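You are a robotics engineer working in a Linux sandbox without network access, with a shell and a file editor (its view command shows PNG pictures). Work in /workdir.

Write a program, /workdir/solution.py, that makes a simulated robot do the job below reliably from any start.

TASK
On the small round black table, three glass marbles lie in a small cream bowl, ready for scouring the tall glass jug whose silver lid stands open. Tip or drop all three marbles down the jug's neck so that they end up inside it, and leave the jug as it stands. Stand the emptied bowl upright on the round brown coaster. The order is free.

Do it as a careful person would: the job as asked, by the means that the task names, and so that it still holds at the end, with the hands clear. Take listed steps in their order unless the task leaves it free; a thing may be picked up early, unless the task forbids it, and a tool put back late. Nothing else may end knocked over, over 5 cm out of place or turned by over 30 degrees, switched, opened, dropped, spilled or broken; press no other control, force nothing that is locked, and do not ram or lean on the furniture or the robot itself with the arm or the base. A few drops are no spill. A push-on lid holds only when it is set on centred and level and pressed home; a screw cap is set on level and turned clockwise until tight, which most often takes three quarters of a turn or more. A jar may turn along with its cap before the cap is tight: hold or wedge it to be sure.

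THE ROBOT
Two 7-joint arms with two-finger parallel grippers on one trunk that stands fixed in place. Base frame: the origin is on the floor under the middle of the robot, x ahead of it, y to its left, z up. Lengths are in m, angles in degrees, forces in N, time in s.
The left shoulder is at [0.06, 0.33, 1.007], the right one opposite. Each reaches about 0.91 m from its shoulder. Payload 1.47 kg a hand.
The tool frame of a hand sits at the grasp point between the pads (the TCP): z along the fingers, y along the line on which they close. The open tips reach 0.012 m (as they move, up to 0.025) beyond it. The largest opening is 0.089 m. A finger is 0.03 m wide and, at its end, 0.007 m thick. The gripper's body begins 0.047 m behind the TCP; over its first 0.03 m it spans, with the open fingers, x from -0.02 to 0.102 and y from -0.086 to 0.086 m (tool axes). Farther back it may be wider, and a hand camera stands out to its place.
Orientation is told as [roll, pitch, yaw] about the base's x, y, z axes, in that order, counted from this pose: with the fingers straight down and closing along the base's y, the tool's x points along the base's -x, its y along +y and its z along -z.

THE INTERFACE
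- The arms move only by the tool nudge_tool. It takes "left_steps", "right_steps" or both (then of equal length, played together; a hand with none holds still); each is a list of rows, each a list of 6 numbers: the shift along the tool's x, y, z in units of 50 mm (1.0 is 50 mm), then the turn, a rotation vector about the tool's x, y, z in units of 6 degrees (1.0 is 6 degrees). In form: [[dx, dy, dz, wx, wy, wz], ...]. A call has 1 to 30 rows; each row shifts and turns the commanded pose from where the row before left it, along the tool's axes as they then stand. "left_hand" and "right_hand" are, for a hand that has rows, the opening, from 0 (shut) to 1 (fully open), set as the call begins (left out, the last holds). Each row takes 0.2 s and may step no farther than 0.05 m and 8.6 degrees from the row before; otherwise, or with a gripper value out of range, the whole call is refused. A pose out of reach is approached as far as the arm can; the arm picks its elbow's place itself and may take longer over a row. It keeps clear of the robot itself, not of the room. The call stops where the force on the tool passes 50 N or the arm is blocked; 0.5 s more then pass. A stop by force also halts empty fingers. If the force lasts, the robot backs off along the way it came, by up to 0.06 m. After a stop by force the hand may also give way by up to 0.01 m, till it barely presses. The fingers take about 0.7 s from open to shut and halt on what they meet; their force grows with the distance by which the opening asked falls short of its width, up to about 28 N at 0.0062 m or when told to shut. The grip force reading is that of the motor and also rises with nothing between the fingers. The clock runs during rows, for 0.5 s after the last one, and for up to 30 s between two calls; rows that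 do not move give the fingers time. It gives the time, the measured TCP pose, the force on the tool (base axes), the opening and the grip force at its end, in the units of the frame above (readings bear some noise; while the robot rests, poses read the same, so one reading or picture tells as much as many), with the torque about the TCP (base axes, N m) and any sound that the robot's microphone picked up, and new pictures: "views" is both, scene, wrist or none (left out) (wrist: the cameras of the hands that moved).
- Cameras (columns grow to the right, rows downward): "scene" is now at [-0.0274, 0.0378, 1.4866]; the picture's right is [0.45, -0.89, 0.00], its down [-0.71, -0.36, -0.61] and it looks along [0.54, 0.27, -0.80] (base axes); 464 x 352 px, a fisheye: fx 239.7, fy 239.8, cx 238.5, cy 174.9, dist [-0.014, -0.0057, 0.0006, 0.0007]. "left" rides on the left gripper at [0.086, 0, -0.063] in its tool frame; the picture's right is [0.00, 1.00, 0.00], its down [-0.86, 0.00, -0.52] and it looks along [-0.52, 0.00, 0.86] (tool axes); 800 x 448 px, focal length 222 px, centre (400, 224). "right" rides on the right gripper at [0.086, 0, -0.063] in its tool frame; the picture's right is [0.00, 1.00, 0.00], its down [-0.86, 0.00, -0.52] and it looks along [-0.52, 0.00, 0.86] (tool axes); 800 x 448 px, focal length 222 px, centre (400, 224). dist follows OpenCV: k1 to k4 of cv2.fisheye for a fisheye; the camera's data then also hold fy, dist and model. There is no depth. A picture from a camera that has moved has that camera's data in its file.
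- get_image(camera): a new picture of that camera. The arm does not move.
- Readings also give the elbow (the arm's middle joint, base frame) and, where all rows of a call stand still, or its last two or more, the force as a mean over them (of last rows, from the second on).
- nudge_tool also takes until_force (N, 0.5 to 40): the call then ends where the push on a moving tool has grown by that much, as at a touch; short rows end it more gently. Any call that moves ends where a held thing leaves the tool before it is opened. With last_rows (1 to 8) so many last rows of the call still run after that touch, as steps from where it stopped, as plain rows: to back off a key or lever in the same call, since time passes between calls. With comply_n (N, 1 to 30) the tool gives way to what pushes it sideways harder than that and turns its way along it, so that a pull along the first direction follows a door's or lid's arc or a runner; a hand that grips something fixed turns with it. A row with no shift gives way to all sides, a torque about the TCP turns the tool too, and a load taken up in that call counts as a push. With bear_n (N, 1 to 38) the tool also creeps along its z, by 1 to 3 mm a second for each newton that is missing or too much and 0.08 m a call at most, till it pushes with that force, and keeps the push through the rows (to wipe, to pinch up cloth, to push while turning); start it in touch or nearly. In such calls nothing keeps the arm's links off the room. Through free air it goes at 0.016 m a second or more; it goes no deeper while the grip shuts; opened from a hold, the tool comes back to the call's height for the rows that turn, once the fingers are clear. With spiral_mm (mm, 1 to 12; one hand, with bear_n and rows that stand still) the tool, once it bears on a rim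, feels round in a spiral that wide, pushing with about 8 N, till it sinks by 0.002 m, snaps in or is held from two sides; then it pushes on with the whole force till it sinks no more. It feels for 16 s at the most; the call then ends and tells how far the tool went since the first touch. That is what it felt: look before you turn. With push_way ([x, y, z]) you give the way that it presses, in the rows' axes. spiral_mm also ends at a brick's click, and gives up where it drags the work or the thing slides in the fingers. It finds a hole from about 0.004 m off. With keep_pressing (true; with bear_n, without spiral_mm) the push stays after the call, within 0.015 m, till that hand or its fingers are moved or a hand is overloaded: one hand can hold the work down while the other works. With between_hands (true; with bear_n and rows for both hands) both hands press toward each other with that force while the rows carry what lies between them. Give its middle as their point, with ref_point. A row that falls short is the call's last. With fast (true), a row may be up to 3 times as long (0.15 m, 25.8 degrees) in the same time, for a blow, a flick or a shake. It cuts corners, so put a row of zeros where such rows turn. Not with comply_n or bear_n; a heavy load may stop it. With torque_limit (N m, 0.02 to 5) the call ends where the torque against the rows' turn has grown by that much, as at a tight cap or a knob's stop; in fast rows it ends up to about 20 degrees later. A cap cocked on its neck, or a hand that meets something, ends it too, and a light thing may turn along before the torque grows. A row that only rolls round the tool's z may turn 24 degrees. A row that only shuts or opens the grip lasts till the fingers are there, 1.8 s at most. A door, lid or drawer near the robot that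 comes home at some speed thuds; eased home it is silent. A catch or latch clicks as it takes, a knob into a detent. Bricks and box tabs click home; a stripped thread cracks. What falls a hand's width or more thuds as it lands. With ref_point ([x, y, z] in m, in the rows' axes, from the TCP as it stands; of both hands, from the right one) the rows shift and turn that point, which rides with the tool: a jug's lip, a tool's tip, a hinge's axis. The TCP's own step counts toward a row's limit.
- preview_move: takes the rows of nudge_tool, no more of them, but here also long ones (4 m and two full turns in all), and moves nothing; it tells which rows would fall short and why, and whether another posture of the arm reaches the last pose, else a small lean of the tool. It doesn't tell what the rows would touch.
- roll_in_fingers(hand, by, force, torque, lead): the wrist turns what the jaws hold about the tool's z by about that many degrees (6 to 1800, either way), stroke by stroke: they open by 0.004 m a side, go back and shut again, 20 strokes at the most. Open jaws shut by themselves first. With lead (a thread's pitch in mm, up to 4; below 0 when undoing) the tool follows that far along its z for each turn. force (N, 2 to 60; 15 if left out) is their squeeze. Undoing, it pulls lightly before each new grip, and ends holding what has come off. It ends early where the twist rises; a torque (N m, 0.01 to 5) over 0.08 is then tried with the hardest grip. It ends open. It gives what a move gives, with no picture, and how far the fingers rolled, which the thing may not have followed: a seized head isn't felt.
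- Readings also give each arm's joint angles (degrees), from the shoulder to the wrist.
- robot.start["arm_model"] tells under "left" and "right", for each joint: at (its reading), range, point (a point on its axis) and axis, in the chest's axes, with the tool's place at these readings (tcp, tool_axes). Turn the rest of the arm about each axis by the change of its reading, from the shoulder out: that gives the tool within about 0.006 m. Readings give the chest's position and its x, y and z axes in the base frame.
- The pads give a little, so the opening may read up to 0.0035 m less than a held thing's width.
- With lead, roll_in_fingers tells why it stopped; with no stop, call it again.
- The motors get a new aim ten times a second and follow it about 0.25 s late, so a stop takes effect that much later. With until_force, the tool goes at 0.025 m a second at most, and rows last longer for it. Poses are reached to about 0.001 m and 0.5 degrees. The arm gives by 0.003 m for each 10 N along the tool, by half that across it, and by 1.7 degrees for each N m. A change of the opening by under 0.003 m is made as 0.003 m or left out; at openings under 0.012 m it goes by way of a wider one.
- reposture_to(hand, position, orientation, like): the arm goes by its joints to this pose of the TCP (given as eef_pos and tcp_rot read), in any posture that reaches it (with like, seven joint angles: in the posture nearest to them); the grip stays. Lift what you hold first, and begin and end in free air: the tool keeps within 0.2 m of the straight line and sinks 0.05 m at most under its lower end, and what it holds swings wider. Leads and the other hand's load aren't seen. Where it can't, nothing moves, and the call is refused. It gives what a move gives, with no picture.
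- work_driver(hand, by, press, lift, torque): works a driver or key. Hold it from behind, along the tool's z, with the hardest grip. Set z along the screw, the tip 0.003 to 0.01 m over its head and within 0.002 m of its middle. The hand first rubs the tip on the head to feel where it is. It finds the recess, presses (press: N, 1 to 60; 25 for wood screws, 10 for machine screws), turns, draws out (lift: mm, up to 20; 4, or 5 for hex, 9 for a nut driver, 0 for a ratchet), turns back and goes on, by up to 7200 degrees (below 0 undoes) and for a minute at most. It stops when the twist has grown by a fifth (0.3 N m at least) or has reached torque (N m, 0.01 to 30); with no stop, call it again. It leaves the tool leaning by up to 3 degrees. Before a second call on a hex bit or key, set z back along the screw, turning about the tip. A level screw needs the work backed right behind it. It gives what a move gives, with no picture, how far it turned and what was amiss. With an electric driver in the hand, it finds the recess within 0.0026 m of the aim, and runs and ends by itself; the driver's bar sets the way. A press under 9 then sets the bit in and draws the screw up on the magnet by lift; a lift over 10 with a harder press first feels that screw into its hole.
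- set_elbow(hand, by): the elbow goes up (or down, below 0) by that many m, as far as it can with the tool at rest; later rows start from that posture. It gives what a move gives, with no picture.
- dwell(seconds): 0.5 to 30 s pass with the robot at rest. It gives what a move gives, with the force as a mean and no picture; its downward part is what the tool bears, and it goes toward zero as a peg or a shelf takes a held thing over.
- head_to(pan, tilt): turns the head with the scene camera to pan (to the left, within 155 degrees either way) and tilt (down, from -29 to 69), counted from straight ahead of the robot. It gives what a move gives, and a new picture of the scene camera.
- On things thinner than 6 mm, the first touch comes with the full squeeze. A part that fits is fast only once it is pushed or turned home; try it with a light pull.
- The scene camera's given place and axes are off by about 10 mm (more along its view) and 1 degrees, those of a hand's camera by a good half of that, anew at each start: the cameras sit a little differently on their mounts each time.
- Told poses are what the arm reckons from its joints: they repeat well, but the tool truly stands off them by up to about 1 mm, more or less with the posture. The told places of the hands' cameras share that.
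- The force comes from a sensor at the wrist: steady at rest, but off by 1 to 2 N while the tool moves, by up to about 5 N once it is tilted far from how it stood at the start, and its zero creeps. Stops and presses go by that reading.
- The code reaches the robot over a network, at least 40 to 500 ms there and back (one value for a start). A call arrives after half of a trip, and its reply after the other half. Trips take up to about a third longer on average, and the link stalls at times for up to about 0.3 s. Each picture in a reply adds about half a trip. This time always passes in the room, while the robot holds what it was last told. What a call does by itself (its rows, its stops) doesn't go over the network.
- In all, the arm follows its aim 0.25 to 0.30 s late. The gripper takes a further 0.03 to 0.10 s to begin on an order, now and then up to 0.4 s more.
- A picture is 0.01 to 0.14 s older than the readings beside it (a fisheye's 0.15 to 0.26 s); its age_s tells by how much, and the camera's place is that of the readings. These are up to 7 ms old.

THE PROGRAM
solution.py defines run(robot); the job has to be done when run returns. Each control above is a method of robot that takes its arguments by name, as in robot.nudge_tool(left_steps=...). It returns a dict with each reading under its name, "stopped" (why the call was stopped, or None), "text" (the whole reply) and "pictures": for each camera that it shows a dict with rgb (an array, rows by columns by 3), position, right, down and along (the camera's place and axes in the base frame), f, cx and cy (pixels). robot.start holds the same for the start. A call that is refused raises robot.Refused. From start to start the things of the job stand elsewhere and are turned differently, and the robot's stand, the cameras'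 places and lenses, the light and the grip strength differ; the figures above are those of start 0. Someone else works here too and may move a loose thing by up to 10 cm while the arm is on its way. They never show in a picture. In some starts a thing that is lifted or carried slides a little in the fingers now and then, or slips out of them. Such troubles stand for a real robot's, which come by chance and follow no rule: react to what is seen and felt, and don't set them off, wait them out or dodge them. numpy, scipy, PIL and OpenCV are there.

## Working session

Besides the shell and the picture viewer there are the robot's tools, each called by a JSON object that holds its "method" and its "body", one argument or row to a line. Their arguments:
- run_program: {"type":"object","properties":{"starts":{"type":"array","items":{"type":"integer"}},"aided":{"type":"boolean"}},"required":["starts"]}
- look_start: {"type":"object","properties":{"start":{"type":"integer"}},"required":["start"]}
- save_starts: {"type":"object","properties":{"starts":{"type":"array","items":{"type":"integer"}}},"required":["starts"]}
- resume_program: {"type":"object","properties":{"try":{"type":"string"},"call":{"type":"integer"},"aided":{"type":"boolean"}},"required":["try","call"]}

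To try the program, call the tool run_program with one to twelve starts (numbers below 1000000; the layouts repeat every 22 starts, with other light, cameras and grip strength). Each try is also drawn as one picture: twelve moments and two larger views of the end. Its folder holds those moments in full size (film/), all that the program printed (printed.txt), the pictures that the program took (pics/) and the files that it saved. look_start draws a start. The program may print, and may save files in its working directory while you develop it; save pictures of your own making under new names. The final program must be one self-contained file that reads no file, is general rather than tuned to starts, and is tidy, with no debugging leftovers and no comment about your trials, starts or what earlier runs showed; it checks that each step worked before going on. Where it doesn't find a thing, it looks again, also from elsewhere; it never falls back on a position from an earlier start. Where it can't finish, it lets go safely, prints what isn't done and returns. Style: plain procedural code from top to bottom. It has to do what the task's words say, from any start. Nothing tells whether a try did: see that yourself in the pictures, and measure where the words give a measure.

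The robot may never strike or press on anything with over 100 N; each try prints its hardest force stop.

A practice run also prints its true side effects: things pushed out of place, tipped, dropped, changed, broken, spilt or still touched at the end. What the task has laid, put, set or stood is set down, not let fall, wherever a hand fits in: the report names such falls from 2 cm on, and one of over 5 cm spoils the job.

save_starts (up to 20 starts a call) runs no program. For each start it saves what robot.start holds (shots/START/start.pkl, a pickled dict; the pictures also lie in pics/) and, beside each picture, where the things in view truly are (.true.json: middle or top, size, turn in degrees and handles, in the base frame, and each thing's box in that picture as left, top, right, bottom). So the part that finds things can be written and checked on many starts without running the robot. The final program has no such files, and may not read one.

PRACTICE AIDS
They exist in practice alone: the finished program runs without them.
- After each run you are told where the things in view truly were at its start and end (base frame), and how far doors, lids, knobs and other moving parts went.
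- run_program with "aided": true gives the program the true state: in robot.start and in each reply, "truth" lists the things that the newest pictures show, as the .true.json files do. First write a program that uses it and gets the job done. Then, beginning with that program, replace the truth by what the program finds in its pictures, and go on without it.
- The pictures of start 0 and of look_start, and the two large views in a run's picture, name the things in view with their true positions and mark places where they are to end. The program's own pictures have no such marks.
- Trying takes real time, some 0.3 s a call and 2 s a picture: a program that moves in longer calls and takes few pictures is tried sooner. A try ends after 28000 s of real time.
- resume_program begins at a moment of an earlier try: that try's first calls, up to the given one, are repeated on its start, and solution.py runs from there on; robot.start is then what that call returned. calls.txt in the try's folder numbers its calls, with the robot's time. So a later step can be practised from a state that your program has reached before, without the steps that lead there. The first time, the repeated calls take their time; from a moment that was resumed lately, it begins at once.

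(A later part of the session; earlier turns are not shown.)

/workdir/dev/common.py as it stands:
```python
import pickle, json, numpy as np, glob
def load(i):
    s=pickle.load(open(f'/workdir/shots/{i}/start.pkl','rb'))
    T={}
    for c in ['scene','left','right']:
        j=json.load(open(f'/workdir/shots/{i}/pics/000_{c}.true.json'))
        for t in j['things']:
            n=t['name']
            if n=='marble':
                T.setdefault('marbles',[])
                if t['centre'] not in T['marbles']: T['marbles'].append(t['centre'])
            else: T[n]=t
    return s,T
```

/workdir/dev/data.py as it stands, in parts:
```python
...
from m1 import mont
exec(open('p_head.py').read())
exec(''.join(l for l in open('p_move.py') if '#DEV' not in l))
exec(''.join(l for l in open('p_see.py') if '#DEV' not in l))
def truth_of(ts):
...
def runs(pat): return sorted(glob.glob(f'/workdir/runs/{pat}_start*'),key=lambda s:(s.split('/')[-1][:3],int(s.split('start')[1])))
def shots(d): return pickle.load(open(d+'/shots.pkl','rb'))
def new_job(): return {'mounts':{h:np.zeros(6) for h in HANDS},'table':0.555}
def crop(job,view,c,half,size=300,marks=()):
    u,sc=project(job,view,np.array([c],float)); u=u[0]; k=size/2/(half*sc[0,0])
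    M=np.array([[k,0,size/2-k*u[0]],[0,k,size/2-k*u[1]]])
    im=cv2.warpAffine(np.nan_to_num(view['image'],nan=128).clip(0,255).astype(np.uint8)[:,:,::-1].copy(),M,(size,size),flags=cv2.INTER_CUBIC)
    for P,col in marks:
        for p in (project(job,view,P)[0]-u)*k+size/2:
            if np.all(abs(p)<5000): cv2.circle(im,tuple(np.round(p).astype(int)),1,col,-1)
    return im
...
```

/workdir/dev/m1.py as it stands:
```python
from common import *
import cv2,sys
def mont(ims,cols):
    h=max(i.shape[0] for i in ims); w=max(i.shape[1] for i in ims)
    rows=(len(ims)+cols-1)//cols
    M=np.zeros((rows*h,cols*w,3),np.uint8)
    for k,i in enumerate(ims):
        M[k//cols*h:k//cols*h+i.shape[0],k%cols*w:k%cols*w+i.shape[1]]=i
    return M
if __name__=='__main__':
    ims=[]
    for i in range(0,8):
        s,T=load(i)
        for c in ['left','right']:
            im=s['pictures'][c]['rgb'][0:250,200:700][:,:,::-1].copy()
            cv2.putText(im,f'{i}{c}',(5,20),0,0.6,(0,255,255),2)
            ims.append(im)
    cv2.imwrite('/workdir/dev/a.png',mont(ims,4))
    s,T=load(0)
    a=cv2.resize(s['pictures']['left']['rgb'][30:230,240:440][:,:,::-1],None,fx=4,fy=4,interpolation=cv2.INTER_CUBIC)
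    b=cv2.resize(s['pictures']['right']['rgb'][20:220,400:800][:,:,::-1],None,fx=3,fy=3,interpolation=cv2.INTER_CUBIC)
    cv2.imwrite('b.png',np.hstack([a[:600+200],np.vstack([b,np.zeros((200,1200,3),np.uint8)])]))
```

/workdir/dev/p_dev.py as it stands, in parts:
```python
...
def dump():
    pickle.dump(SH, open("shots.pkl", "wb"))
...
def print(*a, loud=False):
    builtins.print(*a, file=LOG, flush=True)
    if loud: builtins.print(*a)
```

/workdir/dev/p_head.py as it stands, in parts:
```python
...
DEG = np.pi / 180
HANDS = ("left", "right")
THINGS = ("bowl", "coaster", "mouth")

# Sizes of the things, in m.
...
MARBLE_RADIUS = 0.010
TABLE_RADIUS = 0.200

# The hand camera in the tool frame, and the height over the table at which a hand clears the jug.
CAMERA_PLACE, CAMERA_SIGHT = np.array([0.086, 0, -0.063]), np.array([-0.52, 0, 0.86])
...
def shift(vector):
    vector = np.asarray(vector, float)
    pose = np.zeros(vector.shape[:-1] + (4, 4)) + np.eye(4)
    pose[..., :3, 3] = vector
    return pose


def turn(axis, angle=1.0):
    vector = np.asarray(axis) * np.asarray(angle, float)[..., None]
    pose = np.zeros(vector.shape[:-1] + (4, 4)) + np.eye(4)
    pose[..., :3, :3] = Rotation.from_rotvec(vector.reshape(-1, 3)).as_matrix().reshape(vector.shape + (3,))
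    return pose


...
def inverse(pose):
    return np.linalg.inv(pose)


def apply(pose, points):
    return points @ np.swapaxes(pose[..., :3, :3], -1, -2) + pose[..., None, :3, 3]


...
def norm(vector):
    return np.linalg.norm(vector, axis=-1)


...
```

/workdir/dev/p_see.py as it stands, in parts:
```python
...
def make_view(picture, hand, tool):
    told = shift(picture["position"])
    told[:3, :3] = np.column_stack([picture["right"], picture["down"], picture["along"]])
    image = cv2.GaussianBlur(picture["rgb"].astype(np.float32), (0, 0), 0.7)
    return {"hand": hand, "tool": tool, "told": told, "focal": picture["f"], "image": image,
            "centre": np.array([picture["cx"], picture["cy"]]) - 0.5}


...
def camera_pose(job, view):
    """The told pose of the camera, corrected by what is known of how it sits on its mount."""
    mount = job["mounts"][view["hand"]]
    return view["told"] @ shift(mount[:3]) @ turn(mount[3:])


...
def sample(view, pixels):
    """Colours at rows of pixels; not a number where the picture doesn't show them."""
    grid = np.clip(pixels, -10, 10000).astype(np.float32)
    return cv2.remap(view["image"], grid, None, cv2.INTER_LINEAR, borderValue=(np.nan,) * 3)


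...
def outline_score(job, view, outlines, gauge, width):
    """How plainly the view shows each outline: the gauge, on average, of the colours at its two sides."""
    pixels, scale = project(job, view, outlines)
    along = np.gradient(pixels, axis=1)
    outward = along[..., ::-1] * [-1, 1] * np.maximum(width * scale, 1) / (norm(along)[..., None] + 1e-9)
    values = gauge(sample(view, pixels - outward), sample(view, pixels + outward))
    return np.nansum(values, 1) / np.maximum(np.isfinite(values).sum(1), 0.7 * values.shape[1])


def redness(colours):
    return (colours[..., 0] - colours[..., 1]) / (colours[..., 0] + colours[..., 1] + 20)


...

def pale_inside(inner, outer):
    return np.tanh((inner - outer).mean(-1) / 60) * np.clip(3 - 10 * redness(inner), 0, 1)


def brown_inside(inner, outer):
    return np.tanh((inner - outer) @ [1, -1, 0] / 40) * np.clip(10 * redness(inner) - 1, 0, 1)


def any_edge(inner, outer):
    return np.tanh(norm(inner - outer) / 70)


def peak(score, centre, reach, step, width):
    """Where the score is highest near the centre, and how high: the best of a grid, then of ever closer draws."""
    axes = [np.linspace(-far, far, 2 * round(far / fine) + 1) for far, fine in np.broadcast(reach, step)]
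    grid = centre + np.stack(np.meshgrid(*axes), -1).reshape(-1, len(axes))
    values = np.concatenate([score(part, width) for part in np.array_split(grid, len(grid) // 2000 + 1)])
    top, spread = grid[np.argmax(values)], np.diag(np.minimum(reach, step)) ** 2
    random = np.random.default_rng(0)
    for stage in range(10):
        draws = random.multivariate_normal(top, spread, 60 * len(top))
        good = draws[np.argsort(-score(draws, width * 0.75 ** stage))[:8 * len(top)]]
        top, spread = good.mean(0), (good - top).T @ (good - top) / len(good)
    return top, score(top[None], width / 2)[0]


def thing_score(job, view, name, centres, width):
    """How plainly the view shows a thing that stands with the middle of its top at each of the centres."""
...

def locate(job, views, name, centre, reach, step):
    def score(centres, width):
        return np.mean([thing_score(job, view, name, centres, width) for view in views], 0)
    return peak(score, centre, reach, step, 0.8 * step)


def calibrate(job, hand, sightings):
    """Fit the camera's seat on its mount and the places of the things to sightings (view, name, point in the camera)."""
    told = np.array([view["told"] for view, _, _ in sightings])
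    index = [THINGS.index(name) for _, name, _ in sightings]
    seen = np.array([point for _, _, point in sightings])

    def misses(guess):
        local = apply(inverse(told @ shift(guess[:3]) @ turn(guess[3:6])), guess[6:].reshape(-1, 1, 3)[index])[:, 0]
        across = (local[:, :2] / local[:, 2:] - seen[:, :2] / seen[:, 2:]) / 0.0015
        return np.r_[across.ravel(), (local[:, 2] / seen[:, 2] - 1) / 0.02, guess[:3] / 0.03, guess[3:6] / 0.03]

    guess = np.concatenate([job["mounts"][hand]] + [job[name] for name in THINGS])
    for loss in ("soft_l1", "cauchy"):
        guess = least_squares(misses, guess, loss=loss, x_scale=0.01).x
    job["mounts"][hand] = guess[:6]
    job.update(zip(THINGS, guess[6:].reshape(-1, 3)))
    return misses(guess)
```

View /workdir/dev/a.png

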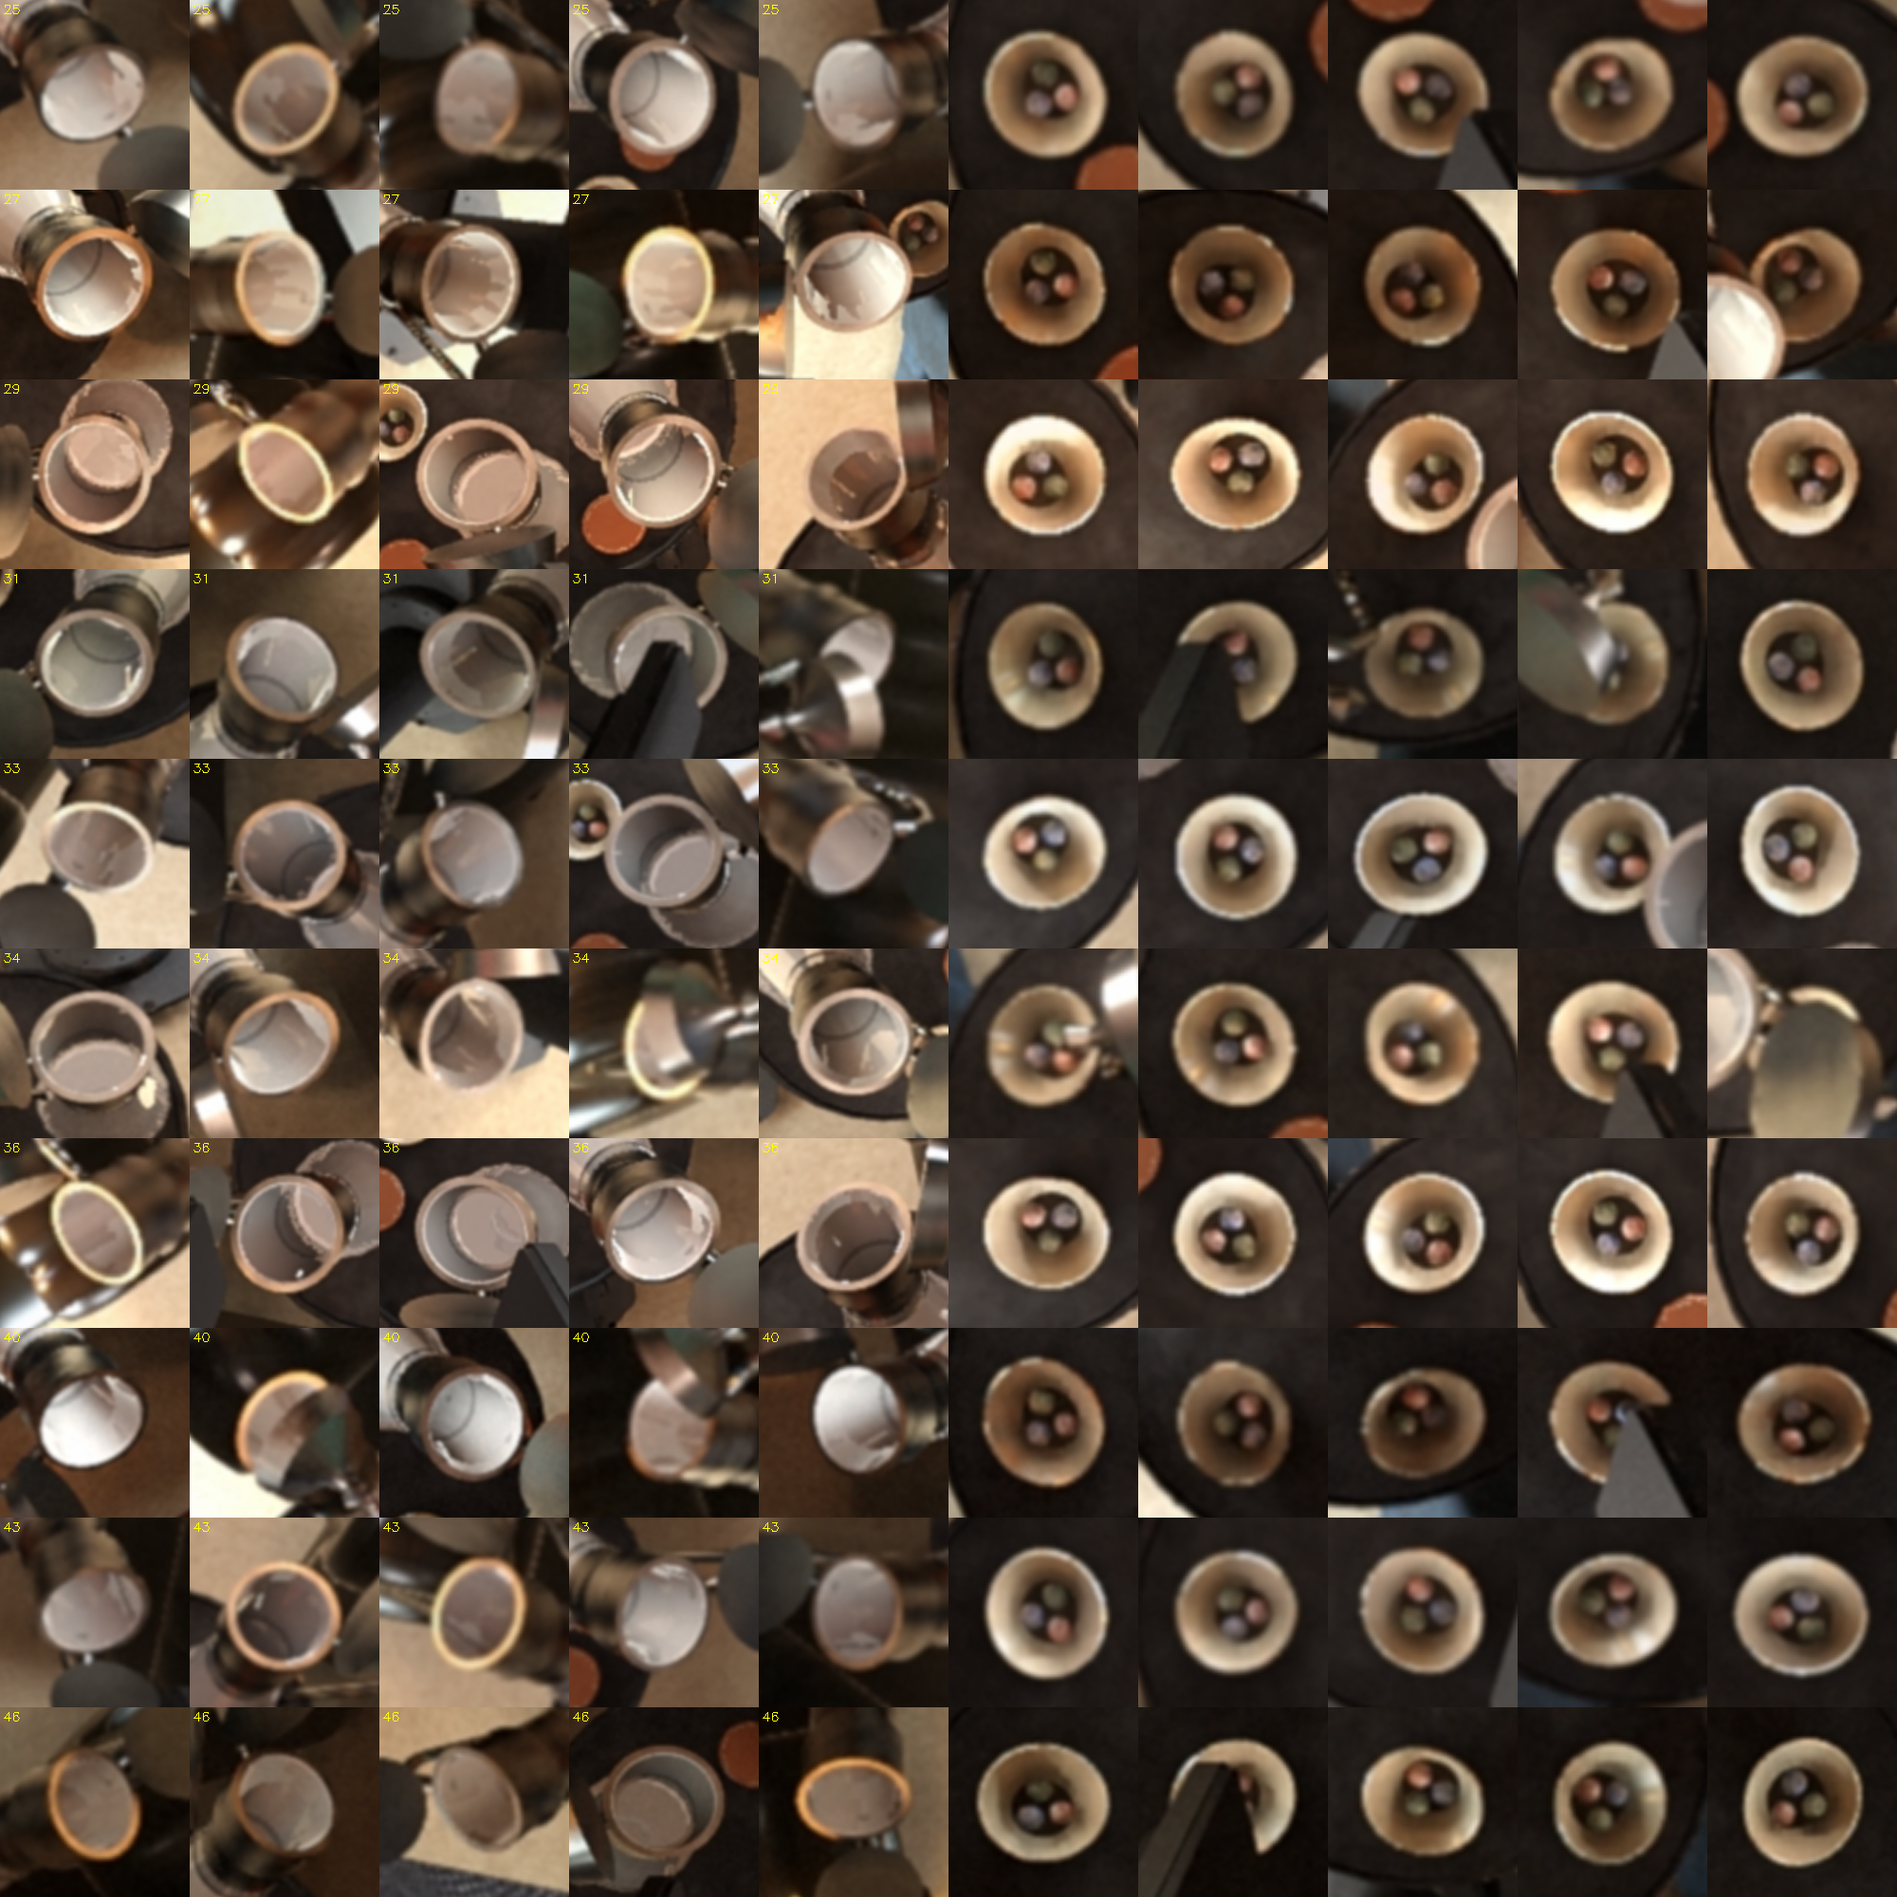

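```bash
cd /workdir/dev && python3 - <<'EOF'
s=open('p_see.py').read()
a=s.index('def redness'); b=s.index('def peak')
s=s[:a]+'''def pale_inside(inner, outer):
    return np.tanh(3 * (inner - outer).sum(-1) / ((inner + outer).sum(-1) + 200))


def dark_inside(inner, outer):
    return pale_inside(outer, inner)


def brown_inside(inner, outer):
    return np.tanh(6 * (inner - outer) @ [1, -1, 0] / ((inner + outer) @ [1, 1, 0] + 100))


def any_edge(inner, outer):
    return np.tanh(6 * norm(inner - outer) / ((inner + outer).sum(-1) + 400))


'''+s[b:]
a=s.index('def locate')
s=s[:a]+'''def locate(job, views, name, centre, reach, step):
    """The place and the score of the thing, at the height of the centre and within reach of it."""
    def score(places, width):
        centres = np.column_stack([places, np.full(len(places), centre[2])])
        return np.mean([thing_score(job, view, name, centres, width) for view in views], 0)

    place, value = peak(score, centre[:2], [reach, reach], step, 0.8 * step)
    return np.append(place, centre[2]), value


def calibrate(job, hand, sightings):
    """Fit the camera's seat, the table's height and the things' places to sightings (view, name, place)."""
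    told = np.array([view["told"] for view, _, _ in sightings])
    seen = np.array([apply(inverse(camera_pose(job, view)), place[None])[0] for view, _, place in sightings])
    index = [list(TOPS).index(name) for _, name, _ in sightings]

    def places(guess):
        return np.column_stack([guess[7:].reshape(-1, 2), guess[6] + list(TOPS.values())])

    def misses(guess):
        local = apply(inverse(told @ shift(guess[:3]) @ turn(guess[3:6])), places(guess)[index, None])[:, 0]
        across = (local[:, :2] / local[:, 2:] - seen[:, :2] / seen[:, 2:]) / 0.0015
        return np.r_[across.ravel(), guess[:3] / 0.02, guess[3:6] / 0.02, (guess[6] - job["table"]) / 0.05]

    guess = np.concatenate([job["mounts"][hand], [job["table"]]] + [job[name][:2] for name in TOPS])
    for loss in ("soft_l1", "cauchy"):
        guess = least_squares(misses, guess, loss=loss, x_scale=0.01).x
    job["mounts"][hand], job["table"] = guess[:6], guess[6]
    job.update(zip(TOPS, places(guess)))
    return misses(guess)
'''
open('p_see.py','w').write(s)
s=open('p_head.py').read()
s=s.replace('THINGS = ("bowl", "coaster", "mouth")\n','').replace('TABLE_RADIUS = 0.200\n','TABLE_RADIUS = 0.200\nTOPS = {"bowl": 0.0395, "coaster": 0.005, "mouth": 0.3015}\n')
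open('p_head.py','w').write(s)
EOF
cat > e3.py <<'EOF'
# true mounts from the truth: bowl + coaster in all standing views
from data import *
M={}
for d in runs('00[4567]'):
    SH=shots(d); hand=SH[0]['hand']; job=new_job()
    use=[s for s in SH if s['hand']==hand]
    for reach in (0.024,0.006):
        S=[]
        for s in use:
            T=truth_of(s['truth']); view=make_view(s['pic'],hand,s['tool'])
            for n in ('bowl','coaster'):
                if n not in T: continue
                if n=='bowl' and (abs(T['bowlc'][2]-0.576)>0.001 or s['tag'] in('at','lifted')): continue
                if n=='coaster' and s['tag'] in ('off','end','tilt45','tilt85','overcoaster'): continue
                T[n][2]=0.555+TOPS[n]
                p,v=peak(lambda c,w: thing_score(job,view,n,c,w),T[n],reach*np.ones(3),0.004,0.003)
                if v>0.5: S.append((view,T[n],apply(inverse(camera_pose(job,view)),p[None])[0],n,s['tag']))
        told=np.array([x[0]['told'] for x in S]); P=np.array([x[1] for x in S]); seen=np.array([x[2] for x in S])
        def f(g,full=False):
            l=apply(inverse(told@shift(g[:3])@turn(g[3:6])),(P+[g[6],g[7],0])[:,None])[:,0]
            a=(l[:,:2]/l[:,2:]-seen[:,:2]/seen[:,2:])/(0.0015+0.0003/l[:,2:])
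            if full: return a,l[:,2],seen[:,2]
            return np.r_[a.ravel(),g[:6]/0.02,g[6:]/0.0005]
        g=least_squares(f,np.r_[job['mounts'][hand],0,0],loss='soft_l1',x_scale=0.01).x; job['mounts'][hand]=g[:6]
    a,l,sn=f(g,True)
    print(d[-12:],len(S),(g[:3]*1000).round(1),(g[3:6]/DEG).round(2),'res %.2f'%np.median(abs(a)),' '.join('%s%d:%+.1f'%(x[3][0],ll*100,(ss/ll-1)*100) for x,ll,ss in zip(S,l,sn) if ll<0.3 or x is S[0]),flush=True)
    M[d]=g[:6]
pickle.dump(M,open('mounts.pkl','wb'))
EOF
python3 e3.py
```

```text
s/004_start0 9 [2.1 4.9 2.5] [ 0.03  0.06 -0.03] res 0.36 b54:-3.4 b18:-1.7 c21:-2.9 b12:+0.8 c18:-3.5
s/005_start1 5 [-4.5  8.2 -0.6] [-0.18  0.08 -0.26] res 0.23 b54:-3.2 b18:-1.0
s/005_start2 5 [ 0.8 -5.5 -4.2] [ 0.21 -0.09 -0.3 ] res 0.21 b54:-2.6 b19:-0.2 c25:-2.7 c22:-1.5
s/005_start3 8 [-8.7 -4.2  3.6] [ 0.11 -0.14 -0.23] res 0.20 b54:-2.1 b18:-0.7 c16:-0.4 c13:-0.2
s/005_start4 6 [-0.2  1.1  6.4] [ 0.25 -0.01  0.26] res 0.16 b53:-2.8 b18:-1.2 c25:-4.8 c21:-3.8
s/005_start5 7 [  4.4   2.3 -10.1] [0.16 0.08 0.04] res 0.26 b55:-2.6 b19:-0.1 c24:-0.7 c20:-0.4
s/005_start6 8 [ 1.2 -0.5  0.5] [-0.28 -0.28 -0.52] res 0.20 b54:-2.7 b18:-0.5 c21:-1.4 c17:-1.3
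s/005_start7 2 [-5.4  1.2  3.8] [-0.48 -0.08 -0.2 ] res 0.02 b54:-4.2 b18:-0.9
s/005_start8 6 [-1.1 -3.5 -9.2] [ 0.22  0.09 -0.46] res 0.20 b55:-4.7 b19:-1.4 c22:-2.3 c19:-2.6
s/005_start9 5 [-0.8  2.1 13. ] [-0.14  0.19  0.49] res 0.08 b53:-3.7 b17:-1.7 c19:-3.3
/005_start10 5 [ 1.8 -1.4  4.4] [0.08 0.37 0.23] res 0.13 b54:-2.4 b18:-1.1 c23:-2.3 c20:-1.9
/005_start11 2 [  0.    3.9 -11.2] [ 0.16 -0.41  0.1 ] res 0.03 b55:-4.0 b19:+0.9
/005_start12 3 [-2.9 -2.3 -5.2] [ 0.22 -0.1   0.09] res 0.01 b54:-3.9 b19:-1.6 c27:-4.0
/006_start13 8 [-4.1 -2.1 -0.3] [-0.04 -0.48 -0.17] res 0.37 b54:-3.0 b18:-1.5 c21:-2.4 c17:-2.5
/006_start14 2 [-6.8 -1.4  9.1] [-0.75 -0.01 -0.31] res 0.03 b53:-4.1 b17:-5.5
/006_start15 5 [-3.3  4.9 -0.2] [-0.54 -0.17  0.64] res 0.09 b54:-3.3 b18:-2.0 c23:-3.4 c20:-2.9
/006_start16 4 [-0.3 -2.1 -3.7] [ 0.06 -0.34 -0.17] res 0.09 b54:-3.1 b19:-1.1 c20:-1.4 c17:-1.5
/006_start17 8 [-1.1 -0.4  9. ] [ 0.6  -0.23 -0.25] res 0.28 b53:-2.4 b17:-0.8 c20:-2.6 c16:-2.2
/006_start18 4 [-6.4 -3.6 -9.6] [ 0.31  0.89 -0.07] res 0.10 b55:-4.7 b19:-1.8 c15:-1.2 c11:-1.6
/006_start19 4 [ 8.1 -3.9  5.1] [-0.62  0.49 -0.59] res 0.06 b54:-4.1 b18:-2.1 c19:-2.5 c16:-2.1
/006_start20 6 [-3.8 -0.5 -3.4] [-0.26  0.49 -0.1 ] res 0.14 b54:-1.5 b18:-1.5 c27:-4.6
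/006_start21 4 [-1.1 -3.6  1.7] [ 0.12  0.3  -0.14] res 0.09 b54:-3.4 b18:-1.6 c17:-0.9 c14:-0.8
/006_start22 8 [-8.4  0.5  3.6] [-0.32 -0.11  0.14] res 0.16 b54:-3.8 b18:-2.0 c21:-3.0 c17:-2.9
/006_start23 4 [  7.9   3.9 -13.5] [0.03 0.08 1.1 ] res 0.12 b55:-3.4 b19:+0.1
/006_start24 8 [-0.2 -5.4  7.9] [ 0.44 -0.53 -0.26] res 0.25 b53:-2.5 b17:-0.3 c24:-2.4 c21:-1.6
/007_start25 10 [ 0.7  0.9 10.8] [ 0.12 -0.13 -0.01] res 0.31 b48:-4.3 b16:-1.5 c19:-2.0 c13:-1.4 c16:-2.2
/007_start27 17 [-4.9  3.8  1.5] [-0.24 -0.29  0.42] res 0.33 b50:-2.3 b17:-0.0 c22:-0.8 c16:-0.2 c18:+0.1
/007_start29 11 [-2.8  1.1  7.8] [-0.23 -0.12 -0.01] res 0.18 b55:-3.1 b17:-1.3
/007_start31 8 [-4.3  1.8 -4.5] [ 0.07 -0.46  0.08] res 0.40 b53:-4.0 b18:-1.9 c23:-4.3 c20:-3.8
/007_start33 7 [0.9 3.  6. ] [0.01 0.13 0.2 ] res 0.28 b54:-3.5 b17:+0.7
/007_start34 8 [ -2.9  -0.9 -12.5] [-0.11 -0.91  0.62] res 0.27 b59:-3.2 b19:-1.9 c28:-4.9 c22:-3.0
/007_start36 7 [-4.2 -1.9  3.7] [-0.   -0.11 -0.29] res 0.27 b52:-3.0 b17:-1.4
/007_start40 9 [ 0.5 -1.4  1.7] [ 0.33  0.3  -0.03] res 0.35 b48:-3.4 b17:-2.0 c13:-1.4 c9:-1.2
/007_start43 10 [-2.6 -3.5  0.4] [ 0.52 -0.05  0.74] res 0.33 b47:-4.1 b17:-1.7 c16:-1.7 c10:-1.3 c13:-1.6
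/007_start46 10 [ -3.5   1.2 -10.8] [-0.28  0.76  0.41] res 0.17 b50:-2.8 b19:-1.2 c25:-2.6 c19:-1.7 c22:-2.2
```

```bash
cd /workdir/dev && cat > e2.py <<'EOF'
from data import *
M=pickle.load(open('mounts.pkl','rb')); M2={}
for d in runs('007'):
    SH=shots(d); T=truth_of(SH[0]['truth']); T.update(truth_of(SH[2]['truth'])); hand=SH[0]['hand']
    job=new_job(); V=[make_view(s['pic'],hand,s['tool']) for s in SH if s['tag']=='survey']
    t=time.time()
    def sc(c,w): return np.mean([thing_score(job,v,'table',c,w) for v in V],0)
    c,v=peak(sc,np.array([0.5,0,0.6]),[0.2,0.2,0.1],0.02,0.016)
    job['table']=c[2]-0.022
    print(d[-8:],'table',c.round(3),round(v,2))
    for reach in (0.18,0.02,0.004):
        S=[];out=''
        for n in TOPS:
            out+=' '+n; ps=[]
            for view in V:
                p,v=locate(job,[view],n,job.get(n,np.r_[c[:2],job['table']+TOPS[n]]),reach,0.004); out+=' %.2f'%v
                if reach>0.1 and norm((p-T[n])[:2])>0.03: out+='!'
                if v>0.35: S.append((view,n,p)); ps.append(p)
            job[n]=np.median(ps,0)
        r=calibrate(job,hand,S); k=len(S)
        if reach!=0.02: print('  ',out)
        m=job['mounts'][hand]-M[d]
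        print('   dmount',(m[:3]*1000).round(1),(m[3:]/DEG).round(2),'table %.1f'%((job['table']-.555)*1000),*[f'{n} {((job[n]-T[n])[:2]*1000).round(1)}' for n in TOPS],'res',np.median(abs(r[:2*k])).round(2),(abs(r[:2*k])>3).sum(),'%.1fs'%(time.time()-t),flush=True)
    M2[d]=job['mounts'][hand]
pickle.dump(M2,open('mounts2.pkl','wb'))
EOF
python3 e2.py
```

```text
_start25 table [0.466 0.007 0.576] 0.39
numpy/_core/fromnumeric.py:3860: RuntimeWarning: Mean of empty slice.
  return _methods._mean(a, axis=axis, dtype=dtype,
numpy/_core/_methods.py:144: RuntimeWarning: invalid value encountered in scalar divide
  ret = ret.dtype.type(ret / rcount)
Traceback (most recent call last):
  File "/workdir/dev/e2.py", line 20, in <module>
    r=calibrate(job,hand,S); k=len(S)
  File "<string>", line 119, in calibrate
IndexError: invalid index to scalar variable.
```

```bash
cd /workdir/dev && sed -i 's/if v>0.35:/if v>0.2:/' e2.py && python3 e2.py
```

```text
_start25 table [0.466 0.007 0.576] 0.39
    bowl 0.58 0.54 0.48 0.48 0.56 coaster 0.35 0.32 0.32 0.20 0.34 mouth 0.44 0.43 0.37 0.47 0.41
   dmount [-1.2  3.2  2.8] [ 0.34  0.1  -0.07] table 0.4 bowl [-0.2 -0.2] coaster [-0.9  1. ] mouth [-0.8 -2.3] res 0.44 2 1.9s
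   dmount [-0.3  1.2  0.5] [ 0.12 -0.03 -0.01] table 1.5 bowl [-0.2  0.2] coaster [-0.5  0.6] mouth [-0.1 -0.9] res 0.29 0 2.1s
    bowl 0.72 0.66 0.62 0.61 0.70 coaster 0.39 0.38 0.37 0.20 0.39 mouth 0.50 0.53 0.48 0.52 0.47
   dmount [-0.3  1.   0.1] [ 0.08 -0.04 -0.06] table 1.5 bowl [-0.2 -0.1] coaster [-0.4  0.7] mouth [-0.2 -0.8] res 0.29 0 2.4s
_start27 table [0.433 0.032 0.584] 0.4
    bowl 0.82 0.72 0.75 0.74 0.55 coaster 0.52 0.38 0.52 0.53 0.53 mouth 0.52 0.56 0.61 0.60 0.44
   dmount [-1.2  0.3  1.4] [ 0.02  0.17 -0.03] table 3.2 bowl [ 0.2 -0.6] coaster [ 0.3 -1.1] mouth [ 2.4 -2.5] res 0.28 1 1.7s
   dmount [-2.   3.8  1.5] [ 0.39  0.25 -0.02] table 3.0 bowl [ 0.1 -0.6] coaster [ 0.3 -1. ] mouth [ 3.1 -1.9] res 0.39 2 2.0s
    bowl 0.80 0.74 0.77 0.73 0.55 coaster 0.51 0.39 0.53 0.51 0.52 mouth 0.57 0.57 0.60 0.60 0.44
   dmount [-1.4  0.9  0.6] [ 0.09  0.19 -0.02] table 2.1 bowl [ 0.1 -0.9] coaster [ 0.6 -1.2] mouth [ 1.4 -1.7] res 0.29 2 2.2s
_start29 table [ 0.48  -0.012  0.584] 0.34
    bowl 0.80 0.81 0.82 0.85 0.81 coaster 0.44 0.47 0.42 0.36 0.40 mouth 0.54 0.50 0.49 0.56 0.41
   dmount [ 0.4  2.4 -0.7] [ 0.28 -0.05  0.12] table -0.2 bowl [1.8 1. ] coaster [-0.2  1.8] mouth [-0.8 -0.3] res 0.3 0 1.7s
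   dmount [ 1.3  1.7 -0.2] [ 0.22 -0.14  0.12] table 0.2 bowl [1.8 0.8] coaster [-0.3  2.1] mouth [-0.7 -0.7] res 0.38 1 1.9s
    bowl 0.81 0.79 0.81 0.84 0.80 coaster 0.44 0.45 0.41 0.36 0.39 mouth 0.55 0.50 0.50 0.57 0.42
   dmount [0.3 2.9 0.8] [ 0.34 -0.04  0.12] table 1.0 bowl [1.6 0.5] coaster [-0.   2.2] mouth [-0.9  0.1] res 0.4 0 2.2s
_start31 table [ 0.576 -0.085  0.58 ] 0.37
    bowl 0.77 0.54 0.67 0.44 0.76 coaster 0.07! 0.38 0.39 0.38 0.39 mouth 0.55 0.47 0.44 0.38 0.43
   dmount [-2.6 -2.   2.5] [-0.19  0.3  -0.23] table 3.0 bowl [1.  0.5] coaster [-1.3  1.5] mouth [ 1.5 -1.5] res 0.22 2 1.8s
   dmount [-3.  -0.4  1.8] [-0.06  0.32 -0.13] table 2.5 bowl [1.  0.5] coaster [-0.9  1.3] mouth [ 1.3 -1.1] res 0.29 1 2.0s
    bowl 0.73 0.54 0.66 0.44 0.77 coaster 0.02 0.38 0.38 0.39 0.39 mouth 0.58 0.47 0.44 0.38 0.43
   dmount [-2.9 -1.2  1.2] [-0.13  0.3  -0.15] table 2.2 bowl [0.8 0.3] coaster [-0.8  1.4] mouth [ 0.6 -0.9] res 0.3 0 2.3s
_start33 table [ 0.481 -0.028  0.576] 0.42
    bowl 0.71 0.73 0.75 0.56 0.75 coaster 0.37 0.37 0.39 0.35 0.37 mouth 0.41 0.51 0.49 0.51 0.47
   dmount [ 0.  -2.2 -2.2] [-0.21  0.04 -0.05] table -1.3 bowl [1.6 1.9] coaster [-0.4  1.4] mouth [0.2 1.4] res 0.41 1 1.7s
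   dmount [ 0.6 -2.7 -2.1] [-0.27 -0.01 -0.06] table -0.9 bowl [1.5 1.9] coaster [-0.2  1.5] mouth [-0.1  1.4] res 0.4 2 2.0s
    bowl 0.73 0.77 0.79 0.61 0.77 coaster 0.39 0.39 0.40 0.37 0.38 mouth 0.43 0.51 0.50 0.51 0.49
   dmount [ 0.7 -2.8 -2. ] [-0.28 -0.02 -0.06] table -0.7 bowl [1.5 1.8] coaster [-0.1  1.5] mouth [-0.2  1.5] res 0.41 2 2.2s
_start34 table [0.51  0.004 0.562] 0.31
    bowl 0.65 0.69 0.59 0.61 0.25! coaster 0.39 0.39 0.37 0.38 0.33 mouth 0.49 0.46 0.36 0.38 0.47
   dmount [-1.7 -0.   1.2] [-0.    0.14 -0.02] table 0.4 bowl [ 0.7 -0.4] coaster [0.9 0.2] mouth [ 1.9 -1.1] res 0.41 3 1.7s
   dmount [-0.6 -0.5  1.6] [-0.06  0.01 -0.06] table 1.2 bowl [ 1.  -0.1] coaster [ 1.  -0.1] mouth [ 2.1 -1.5] res 0.44 0 2.0s
    bowl 0.66 0.75 0.71 0.63 0.21 coaster 0.38 0.41 0.41 0.40 0.38 mouth 0.53 0.49 0.36 0.42 0.56
   dmount [-1.8  0.2  1.5] [ 0.    0.14 -0.09] table 1.6 bowl [ 1.  -0.2] coaster [ 0.9 -0. ] mouth [ 2.4 -2.3] res 0.42 1 2.2s
_start36 table [ 0.488 -0.039  0.558] 0.4
    bowl 0.44 0.48 0.55 0.47 0.57 coaster 0.30 0.32 0.32 0.31 0.31 mouth 0.34 0.43 0.36 0.36 0.35
   dmount [-1.9  0.8 -3.8] [ 0.09  0.13 -0.06] table -4.8 bowl [3.5 2.4] coaster [-3.5  2.1] mouth [ 0.6 -1.7] res 0.21 4 1.7s
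   dmount [-1.2  1.1  1.8] [ 0.09  0.1  -0.07] table 0.8 bowl [1.4 1. ] coaster [-0.4  0.6] mouth [0.3 1.7] res 0.26 3 1.9s
    bowl 0.79 0.83 0.82 0.85 0.81 coaster 0.39 0.41 0.39 0.38 0.41 mouth 0.53 0.55 0.40 0.52 0.43
   dmount [0.6 1.2 0.8] [ 0.09 -0.1  -0.06] table 1.5 bowl [1.1 1. ] coaster [-0.1  0.7] mouth [-0.3  1. ] res 0.21 1 2.1s
_start40 table [0.411 0.072 0.576] 0.59
    bowl 0.64 0.55 0.55 0.47 0.67 coaster 0.34 0.37 0.10! 0.40 0.35 mouth 0.52 0.40 0.54 0.46 0.50
   dmount [0.1 0.5 1.5] [ 0.06 -0.   -0.07] table -1.4 bowl [-0.6 -1.2] coaster [ 0.4 -0.9] mouth [ 0.  -1.3] res 0.32 2 1.4s
   dmount [-1.2 -0.3  2.4] [-0.03  0.11 -0.07] table -0.2 bowl [-0.3 -0.9] coaster [-0.2 -0.9] mouth [ 0.4 -1.5] res 0.35 1 1.6s
    bowl 0.72 0.62 0.61 0.50 0.71 coaster 0.37 0.38 0.08 0.42 0.36 mouth 0.56 0.44 0.55 0.48 0.51
   dmount [-1.3 -0.3  1.8] [-0.05  0.13 -0.1 ] table -0.4 bowl [-0.5 -1.2] coaster [ 0.  -0.8] mouth [ 0.4 -1.2] res 0.31 1 1.8s
_start43 table [0.562 0.009 0.568] 0.42
    bowl 0.51 0.57 0.58 0.46 0.59 coaster 0.29 0.32 0.31 0.30 0.31 mouth 0.37 0.36 0.42 0.38 0.39
   dmount [ 1.2 -4.9 -1.5] [-0.47 -0.11  0.18] table -7.6 bowl [-1.6  1.1] coaster [ 1.6 -0.8] mouth [5.  2.2] res 0.57 2 1.6s
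   dmount [ 0.8 -4.7 -4.3] [-0.4  -0.1   0.27] table -7.6 bowl [-2.3  0.9] coaster [ 1.5 -1.9] mouth [4.8 2.9] res 0.59 2 1.9s
    bowl 0.57 0.52 0.50 0.55 0.53 coaster 0.30 0.31 0.30 0.31 0.29 mouth 0.38 0.33 0.40 0.41 0.35
   dmount [-1.  -5.4 -3.8] [-0.51  0.07  0.18] table -6.5 bowl [-2.3  0.7] coaster [ 1.4 -2.4] mouth [2.5 1.5] res 0.29 3 2.1s
_start46 table [ 0.572 -0.008  0.566] 0.4
    bowl 0.79 0.59 0.78 0.80 0.82 coaster 0.40 0.41 0.41 0.41 0.38 mouth 0.45 0.45 0.39 0.34 0.46
   dmount [ 0.9 -0.1 -2.7] [-0.04 -0.05  0.2 ] table -1.7 bowl [-1.6  0.5] coaster [ 1.3 -0.7] mouth [3.1 1.9] res 0.31 2 1.6s
   dmount [-2.   0.1 -4. ] [-0.01  0.21  0.22] table -3.2 bowl [-2.   0.3] coaster [ 1.6 -1. ] mouth [1.6 2.9] res 0.38 1 1.9s
    bowl 0.76 0.56 0.73 0.74 0.72 coaster 0.39 0.39 0.39 0.40 0.37 mouth 0.47 0.46 0.35 0.37 0.43
   dmount [-4.5 -1.3 -6.9] [-0.16  0.46  0.28] table -5.7 bowl [-3.1 -0.2] coaster [ 2.1 -1.6] mouth [1.7 5.3] res 0.4 2 2.1s
```

```bash
cd /workdir/dev && python3 - <<'EOF'
s=open('p_see.py').read()
s=s.replace("""    image = cv2.GaussianBlur(picture["rgb"].astype(np.float32), (0, 0), 0.7)
""","""    image = cv2.GaussianBlur(picture["rgb"].astype(np.float32), (0, 0), 0.6)
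    image /= cv2.GaussianBlur(image.mean(-1), (0, 0), 20)[..., None] + 40
""")
a=s.index('def pale_inside'); b=s.index('def peak')
s=s[:a]+'''def paler(step):
    return np.tanh(2 * step.mean(-1))


def darker(step):
    return paler(-step)


def browner(step):
    return np.tanh(4 * (step[..., 0] - step[..., 1]))


def any_edge(step):
    return np.tanh(1.2 * norm(step))


'''+s[b:]
s=s.replace("values = gauge(sample(view, pixels - outward), sample(view, pixels + outward))","values = gauge(sample(view, pixels - outward) - sample(view, pixels + outward))")
s=s.replace('pale_inside','paler').replace('dark_inside','darker').replace('brown_inside','browner')
s=s.replace("the gauge, on average, of the colours at its two sides","the gauge, on average, of the step in colour across it")
open('p_see.py','w').write(s)
s=open('data.py').read()
s=s.replace("np.nan_to_num(view['image'],nan=128)","np.nan_to_num(view['image']*130,nan=128)")
open('data.py','w').write(s)
EOF
sed -i 's/if v>0.5:/if v>0.4:/' e3.py; python3 e3.py
```

```text
s/004_start0 11 [1.2 4.4 3. ] [0.   0.15 0.03] res 0.22 b54:-1.8 b18:-0.9 c21:-0.8 c15:-0.7 b12:-0.1 c15:+0.8 c17:-1.2
s/005_start1 5 [-4.9  8.1 -1. ] [-0.21  0.15 -0.26] res 0.19 b54:-1.2 b18:-0.7
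s/005_start2 8 [ 0.2 -6.3 -4.9] [ 0.07 -0.08 -0.16] res 0.20 b54:-1.1 b19:+0.2 c25:-0.7 c22:-0.4
s/005_start3 8 [-8.8 -4.2  3.6] [ 0.11 -0.15 -0.22] res 0.19 b54:-0.8 b18:-0.4 c16:+0.6 c13:+0.6
s/005_start4 8 [-0.4  1.2  7.1] [0.27 0.02 0.25] res 0.15 b53:-1.1 b17:-0.2 c25:-2.4 c21:-1.5
s/005_start5 8 [  4.7   2.  -10.1] [0.1  0.05 0.03] res 0.25 b55:-1.2 b19:+0.4 c24:+0.8 c20:+1.1
s/005_start6 8 [ 0.8 -0.3  0.9] [-0.23 -0.23 -0.47] res 0.18 b54:-1.3 b18:+0.3 c21:+0.2 c17:-0.0
s/005_start7 5 [-6.3  2.6  3.8] [-0.24  0.06 -1.01] res 0.27 b54:-1.7 b18:-0.4
s/005_start8 8 [-0.9 -3.1 -9.1] [ 0.28  0.03 -0.46] res 0.14 b55:-2.6 b19:-0.5 c22:-0.7 c19:-1.1
s/005_start9 6 [-1.   2.5 13.5] [-0.06  0.23  0.53] res 0.12 b53:-2.1 b17:-0.8 c19:-1.3 c16:-0.8
/005_start10 8 [ 1.8 -2.4  4.5] [-0.16  0.43  0.05] res 0.35 b54:-0.8 b18:-0.6 c23:-0.5 c20:-0.1
/005_start11 5 [ -1.7   2.7 -15.7] [ 0.09 -0.17  0.03] res 0.11 b55:-2.4 b19:-0.5
/005_start12 6 [-3.3 -1.6 -3.2] [ 0.3  -0.09  0.18] res 0.22 b54:-1.7 b18:+0.4 c27:-1.5 c23:-0.9
/006_start13 8 [-4.3 -1.2  0.6] [ 0.11 -0.47 -0.11] res 0.20 b54:-1.4 b18:-0.6 c20:-0.4 c17:-0.5
/006_start14 7 [-2.2  1.1 17.6] [-0.49 -0.62 -0.54] res 0.25 b52:-1.0 b16:+0.4 c21:+2.4
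/006_start15 6 [-3.5  4.6  0.4] [-0.59 -0.12  0.56] res 0.07 b54:-1.6 b18:-1.1 c23:-0.7 c20:-0.9
/006_start16 8 [-0.4 -2.3 -3.3] [ 0.06 -0.32 -0.13] res 0.16 b54:-1.6 b19:-0.4 c20:+0.4 c17:-0.1
/006_start17 8 [-1.2 -0.2  9.5] [ 0.64 -0.22 -0.27] res 0.35 b53:-0.7 b17:-0.2 c20:-0.5 c16:-0.6
/006_start18 8 [-7.4 -3.4 -9.2] [ 0.19  0.87 -0.25] res 0.41 b55:-2.7 b19:-0.8 c15:-0.1 c11:-0.6
/006_start19 8 [ 8.1 -3.5  5.2] [-0.52  0.51 -0.55] res 0.12 b54:-2.1 b18:-1.3 c19:-1.1 c16:-1.0
/006_start20 8 [-4.  -0.3 -2.4] [-0.21  0.51 -0.09] res 0.17 b54:-0.3 b18:-0.5 c27:-1.5 c24:-0.8
/006_start21 8 [-0.5 -3.9  1.6] [ 0.06  0.34 -0.06] res 0.34 b54:-1.5 b18:-1.0 c17:+0.5 c14:+0.3
/006_start22 8 [-8.6  0.8  4.2] [-0.28 -0.08  0.14] res 0.32 b54:-1.5 b18:-1.2 c21:-1.1 c17:-0.9
/006_start23 6 [  8.2   4.2 -13.5] [-0.06  0.04  1.24] res 0.19 b55:-1.5 b19:+1.3
/006_start24 8 [ 0.1 -5.6  8.4] [ 0.41 -0.55 -0.25] res 0.16 b53:-1.1 b17:+0.6 c24:-0.2 c21:+0.2
/007_start25 17 [ 0.2  1.2 10.9] [ 0.16 -0.09  0.06] res 0.27 b48:-1.8 b16:-0.7 c19:-0.6 c13:-0.3 c16:-0.9
/007_start27 18 [-5.1  3.8  1.9] [-0.23 -0.26  0.42] res 0.31 b50:-0.7 b17:+0.5 c22:+1.0 c16:+1.6 c18:+1.4
/007_start29 15 [-3.2  1.1  7.4] [-0.22 -0.08 -0.04] res 0.28 b55:-1.5 b17:-1.0
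/007_start31 17 [-5.   2.3 -3.5] [ 0.13 -0.41  0.06] res 0.59 b53:-2.4 b18:-0.6 c23:-2.4 c17:-4.2 c20:-2.0
/007_start33 18 [-0.7  2.1  3.4] [-0.11  0.32  0.09] res 0.38 b55:-2.1 b17:-0.2 c26:-3.0 c20:-3.0 c23:-3.1
/007_start34 17 [ -3.   -1.3 -12.2] [-0.15 -0.92  0.59] res 0.25 b59:-1.6 b19:-0.8 c28:-2.4 c22:-1.8 c24:-1.1
/007_start36 16 [-3.6 -1.5  4.2] [ 0.03 -0.18 -0.35] res 0.35 b52:-1.4 b17:-0.6 c21:+0.4
/007_start40 16 [ 0.1 -1.2  1.3] [ 0.34  0.31 -0.05] res 0.36 b48:-1.7 b17:-1.8 c13:-0.9 c7:+2.9 c10:-0.9
/007_start43 18 [-3.  -3.7  0.8] [ 0.51 -0.02  0.8 ] res 0.28 b47:-2.1 b17:-0.9 c16:-0.6 c10:-0.2 c13:-0.4
/007_start46 18 [ -3.6   0.3 -10.8] [-0.37  0.76  0.5 ] res 0.42 b50:-1.1 b19:-0.2 c25:-0.5 c19:-0.7 c22:-0.7
```

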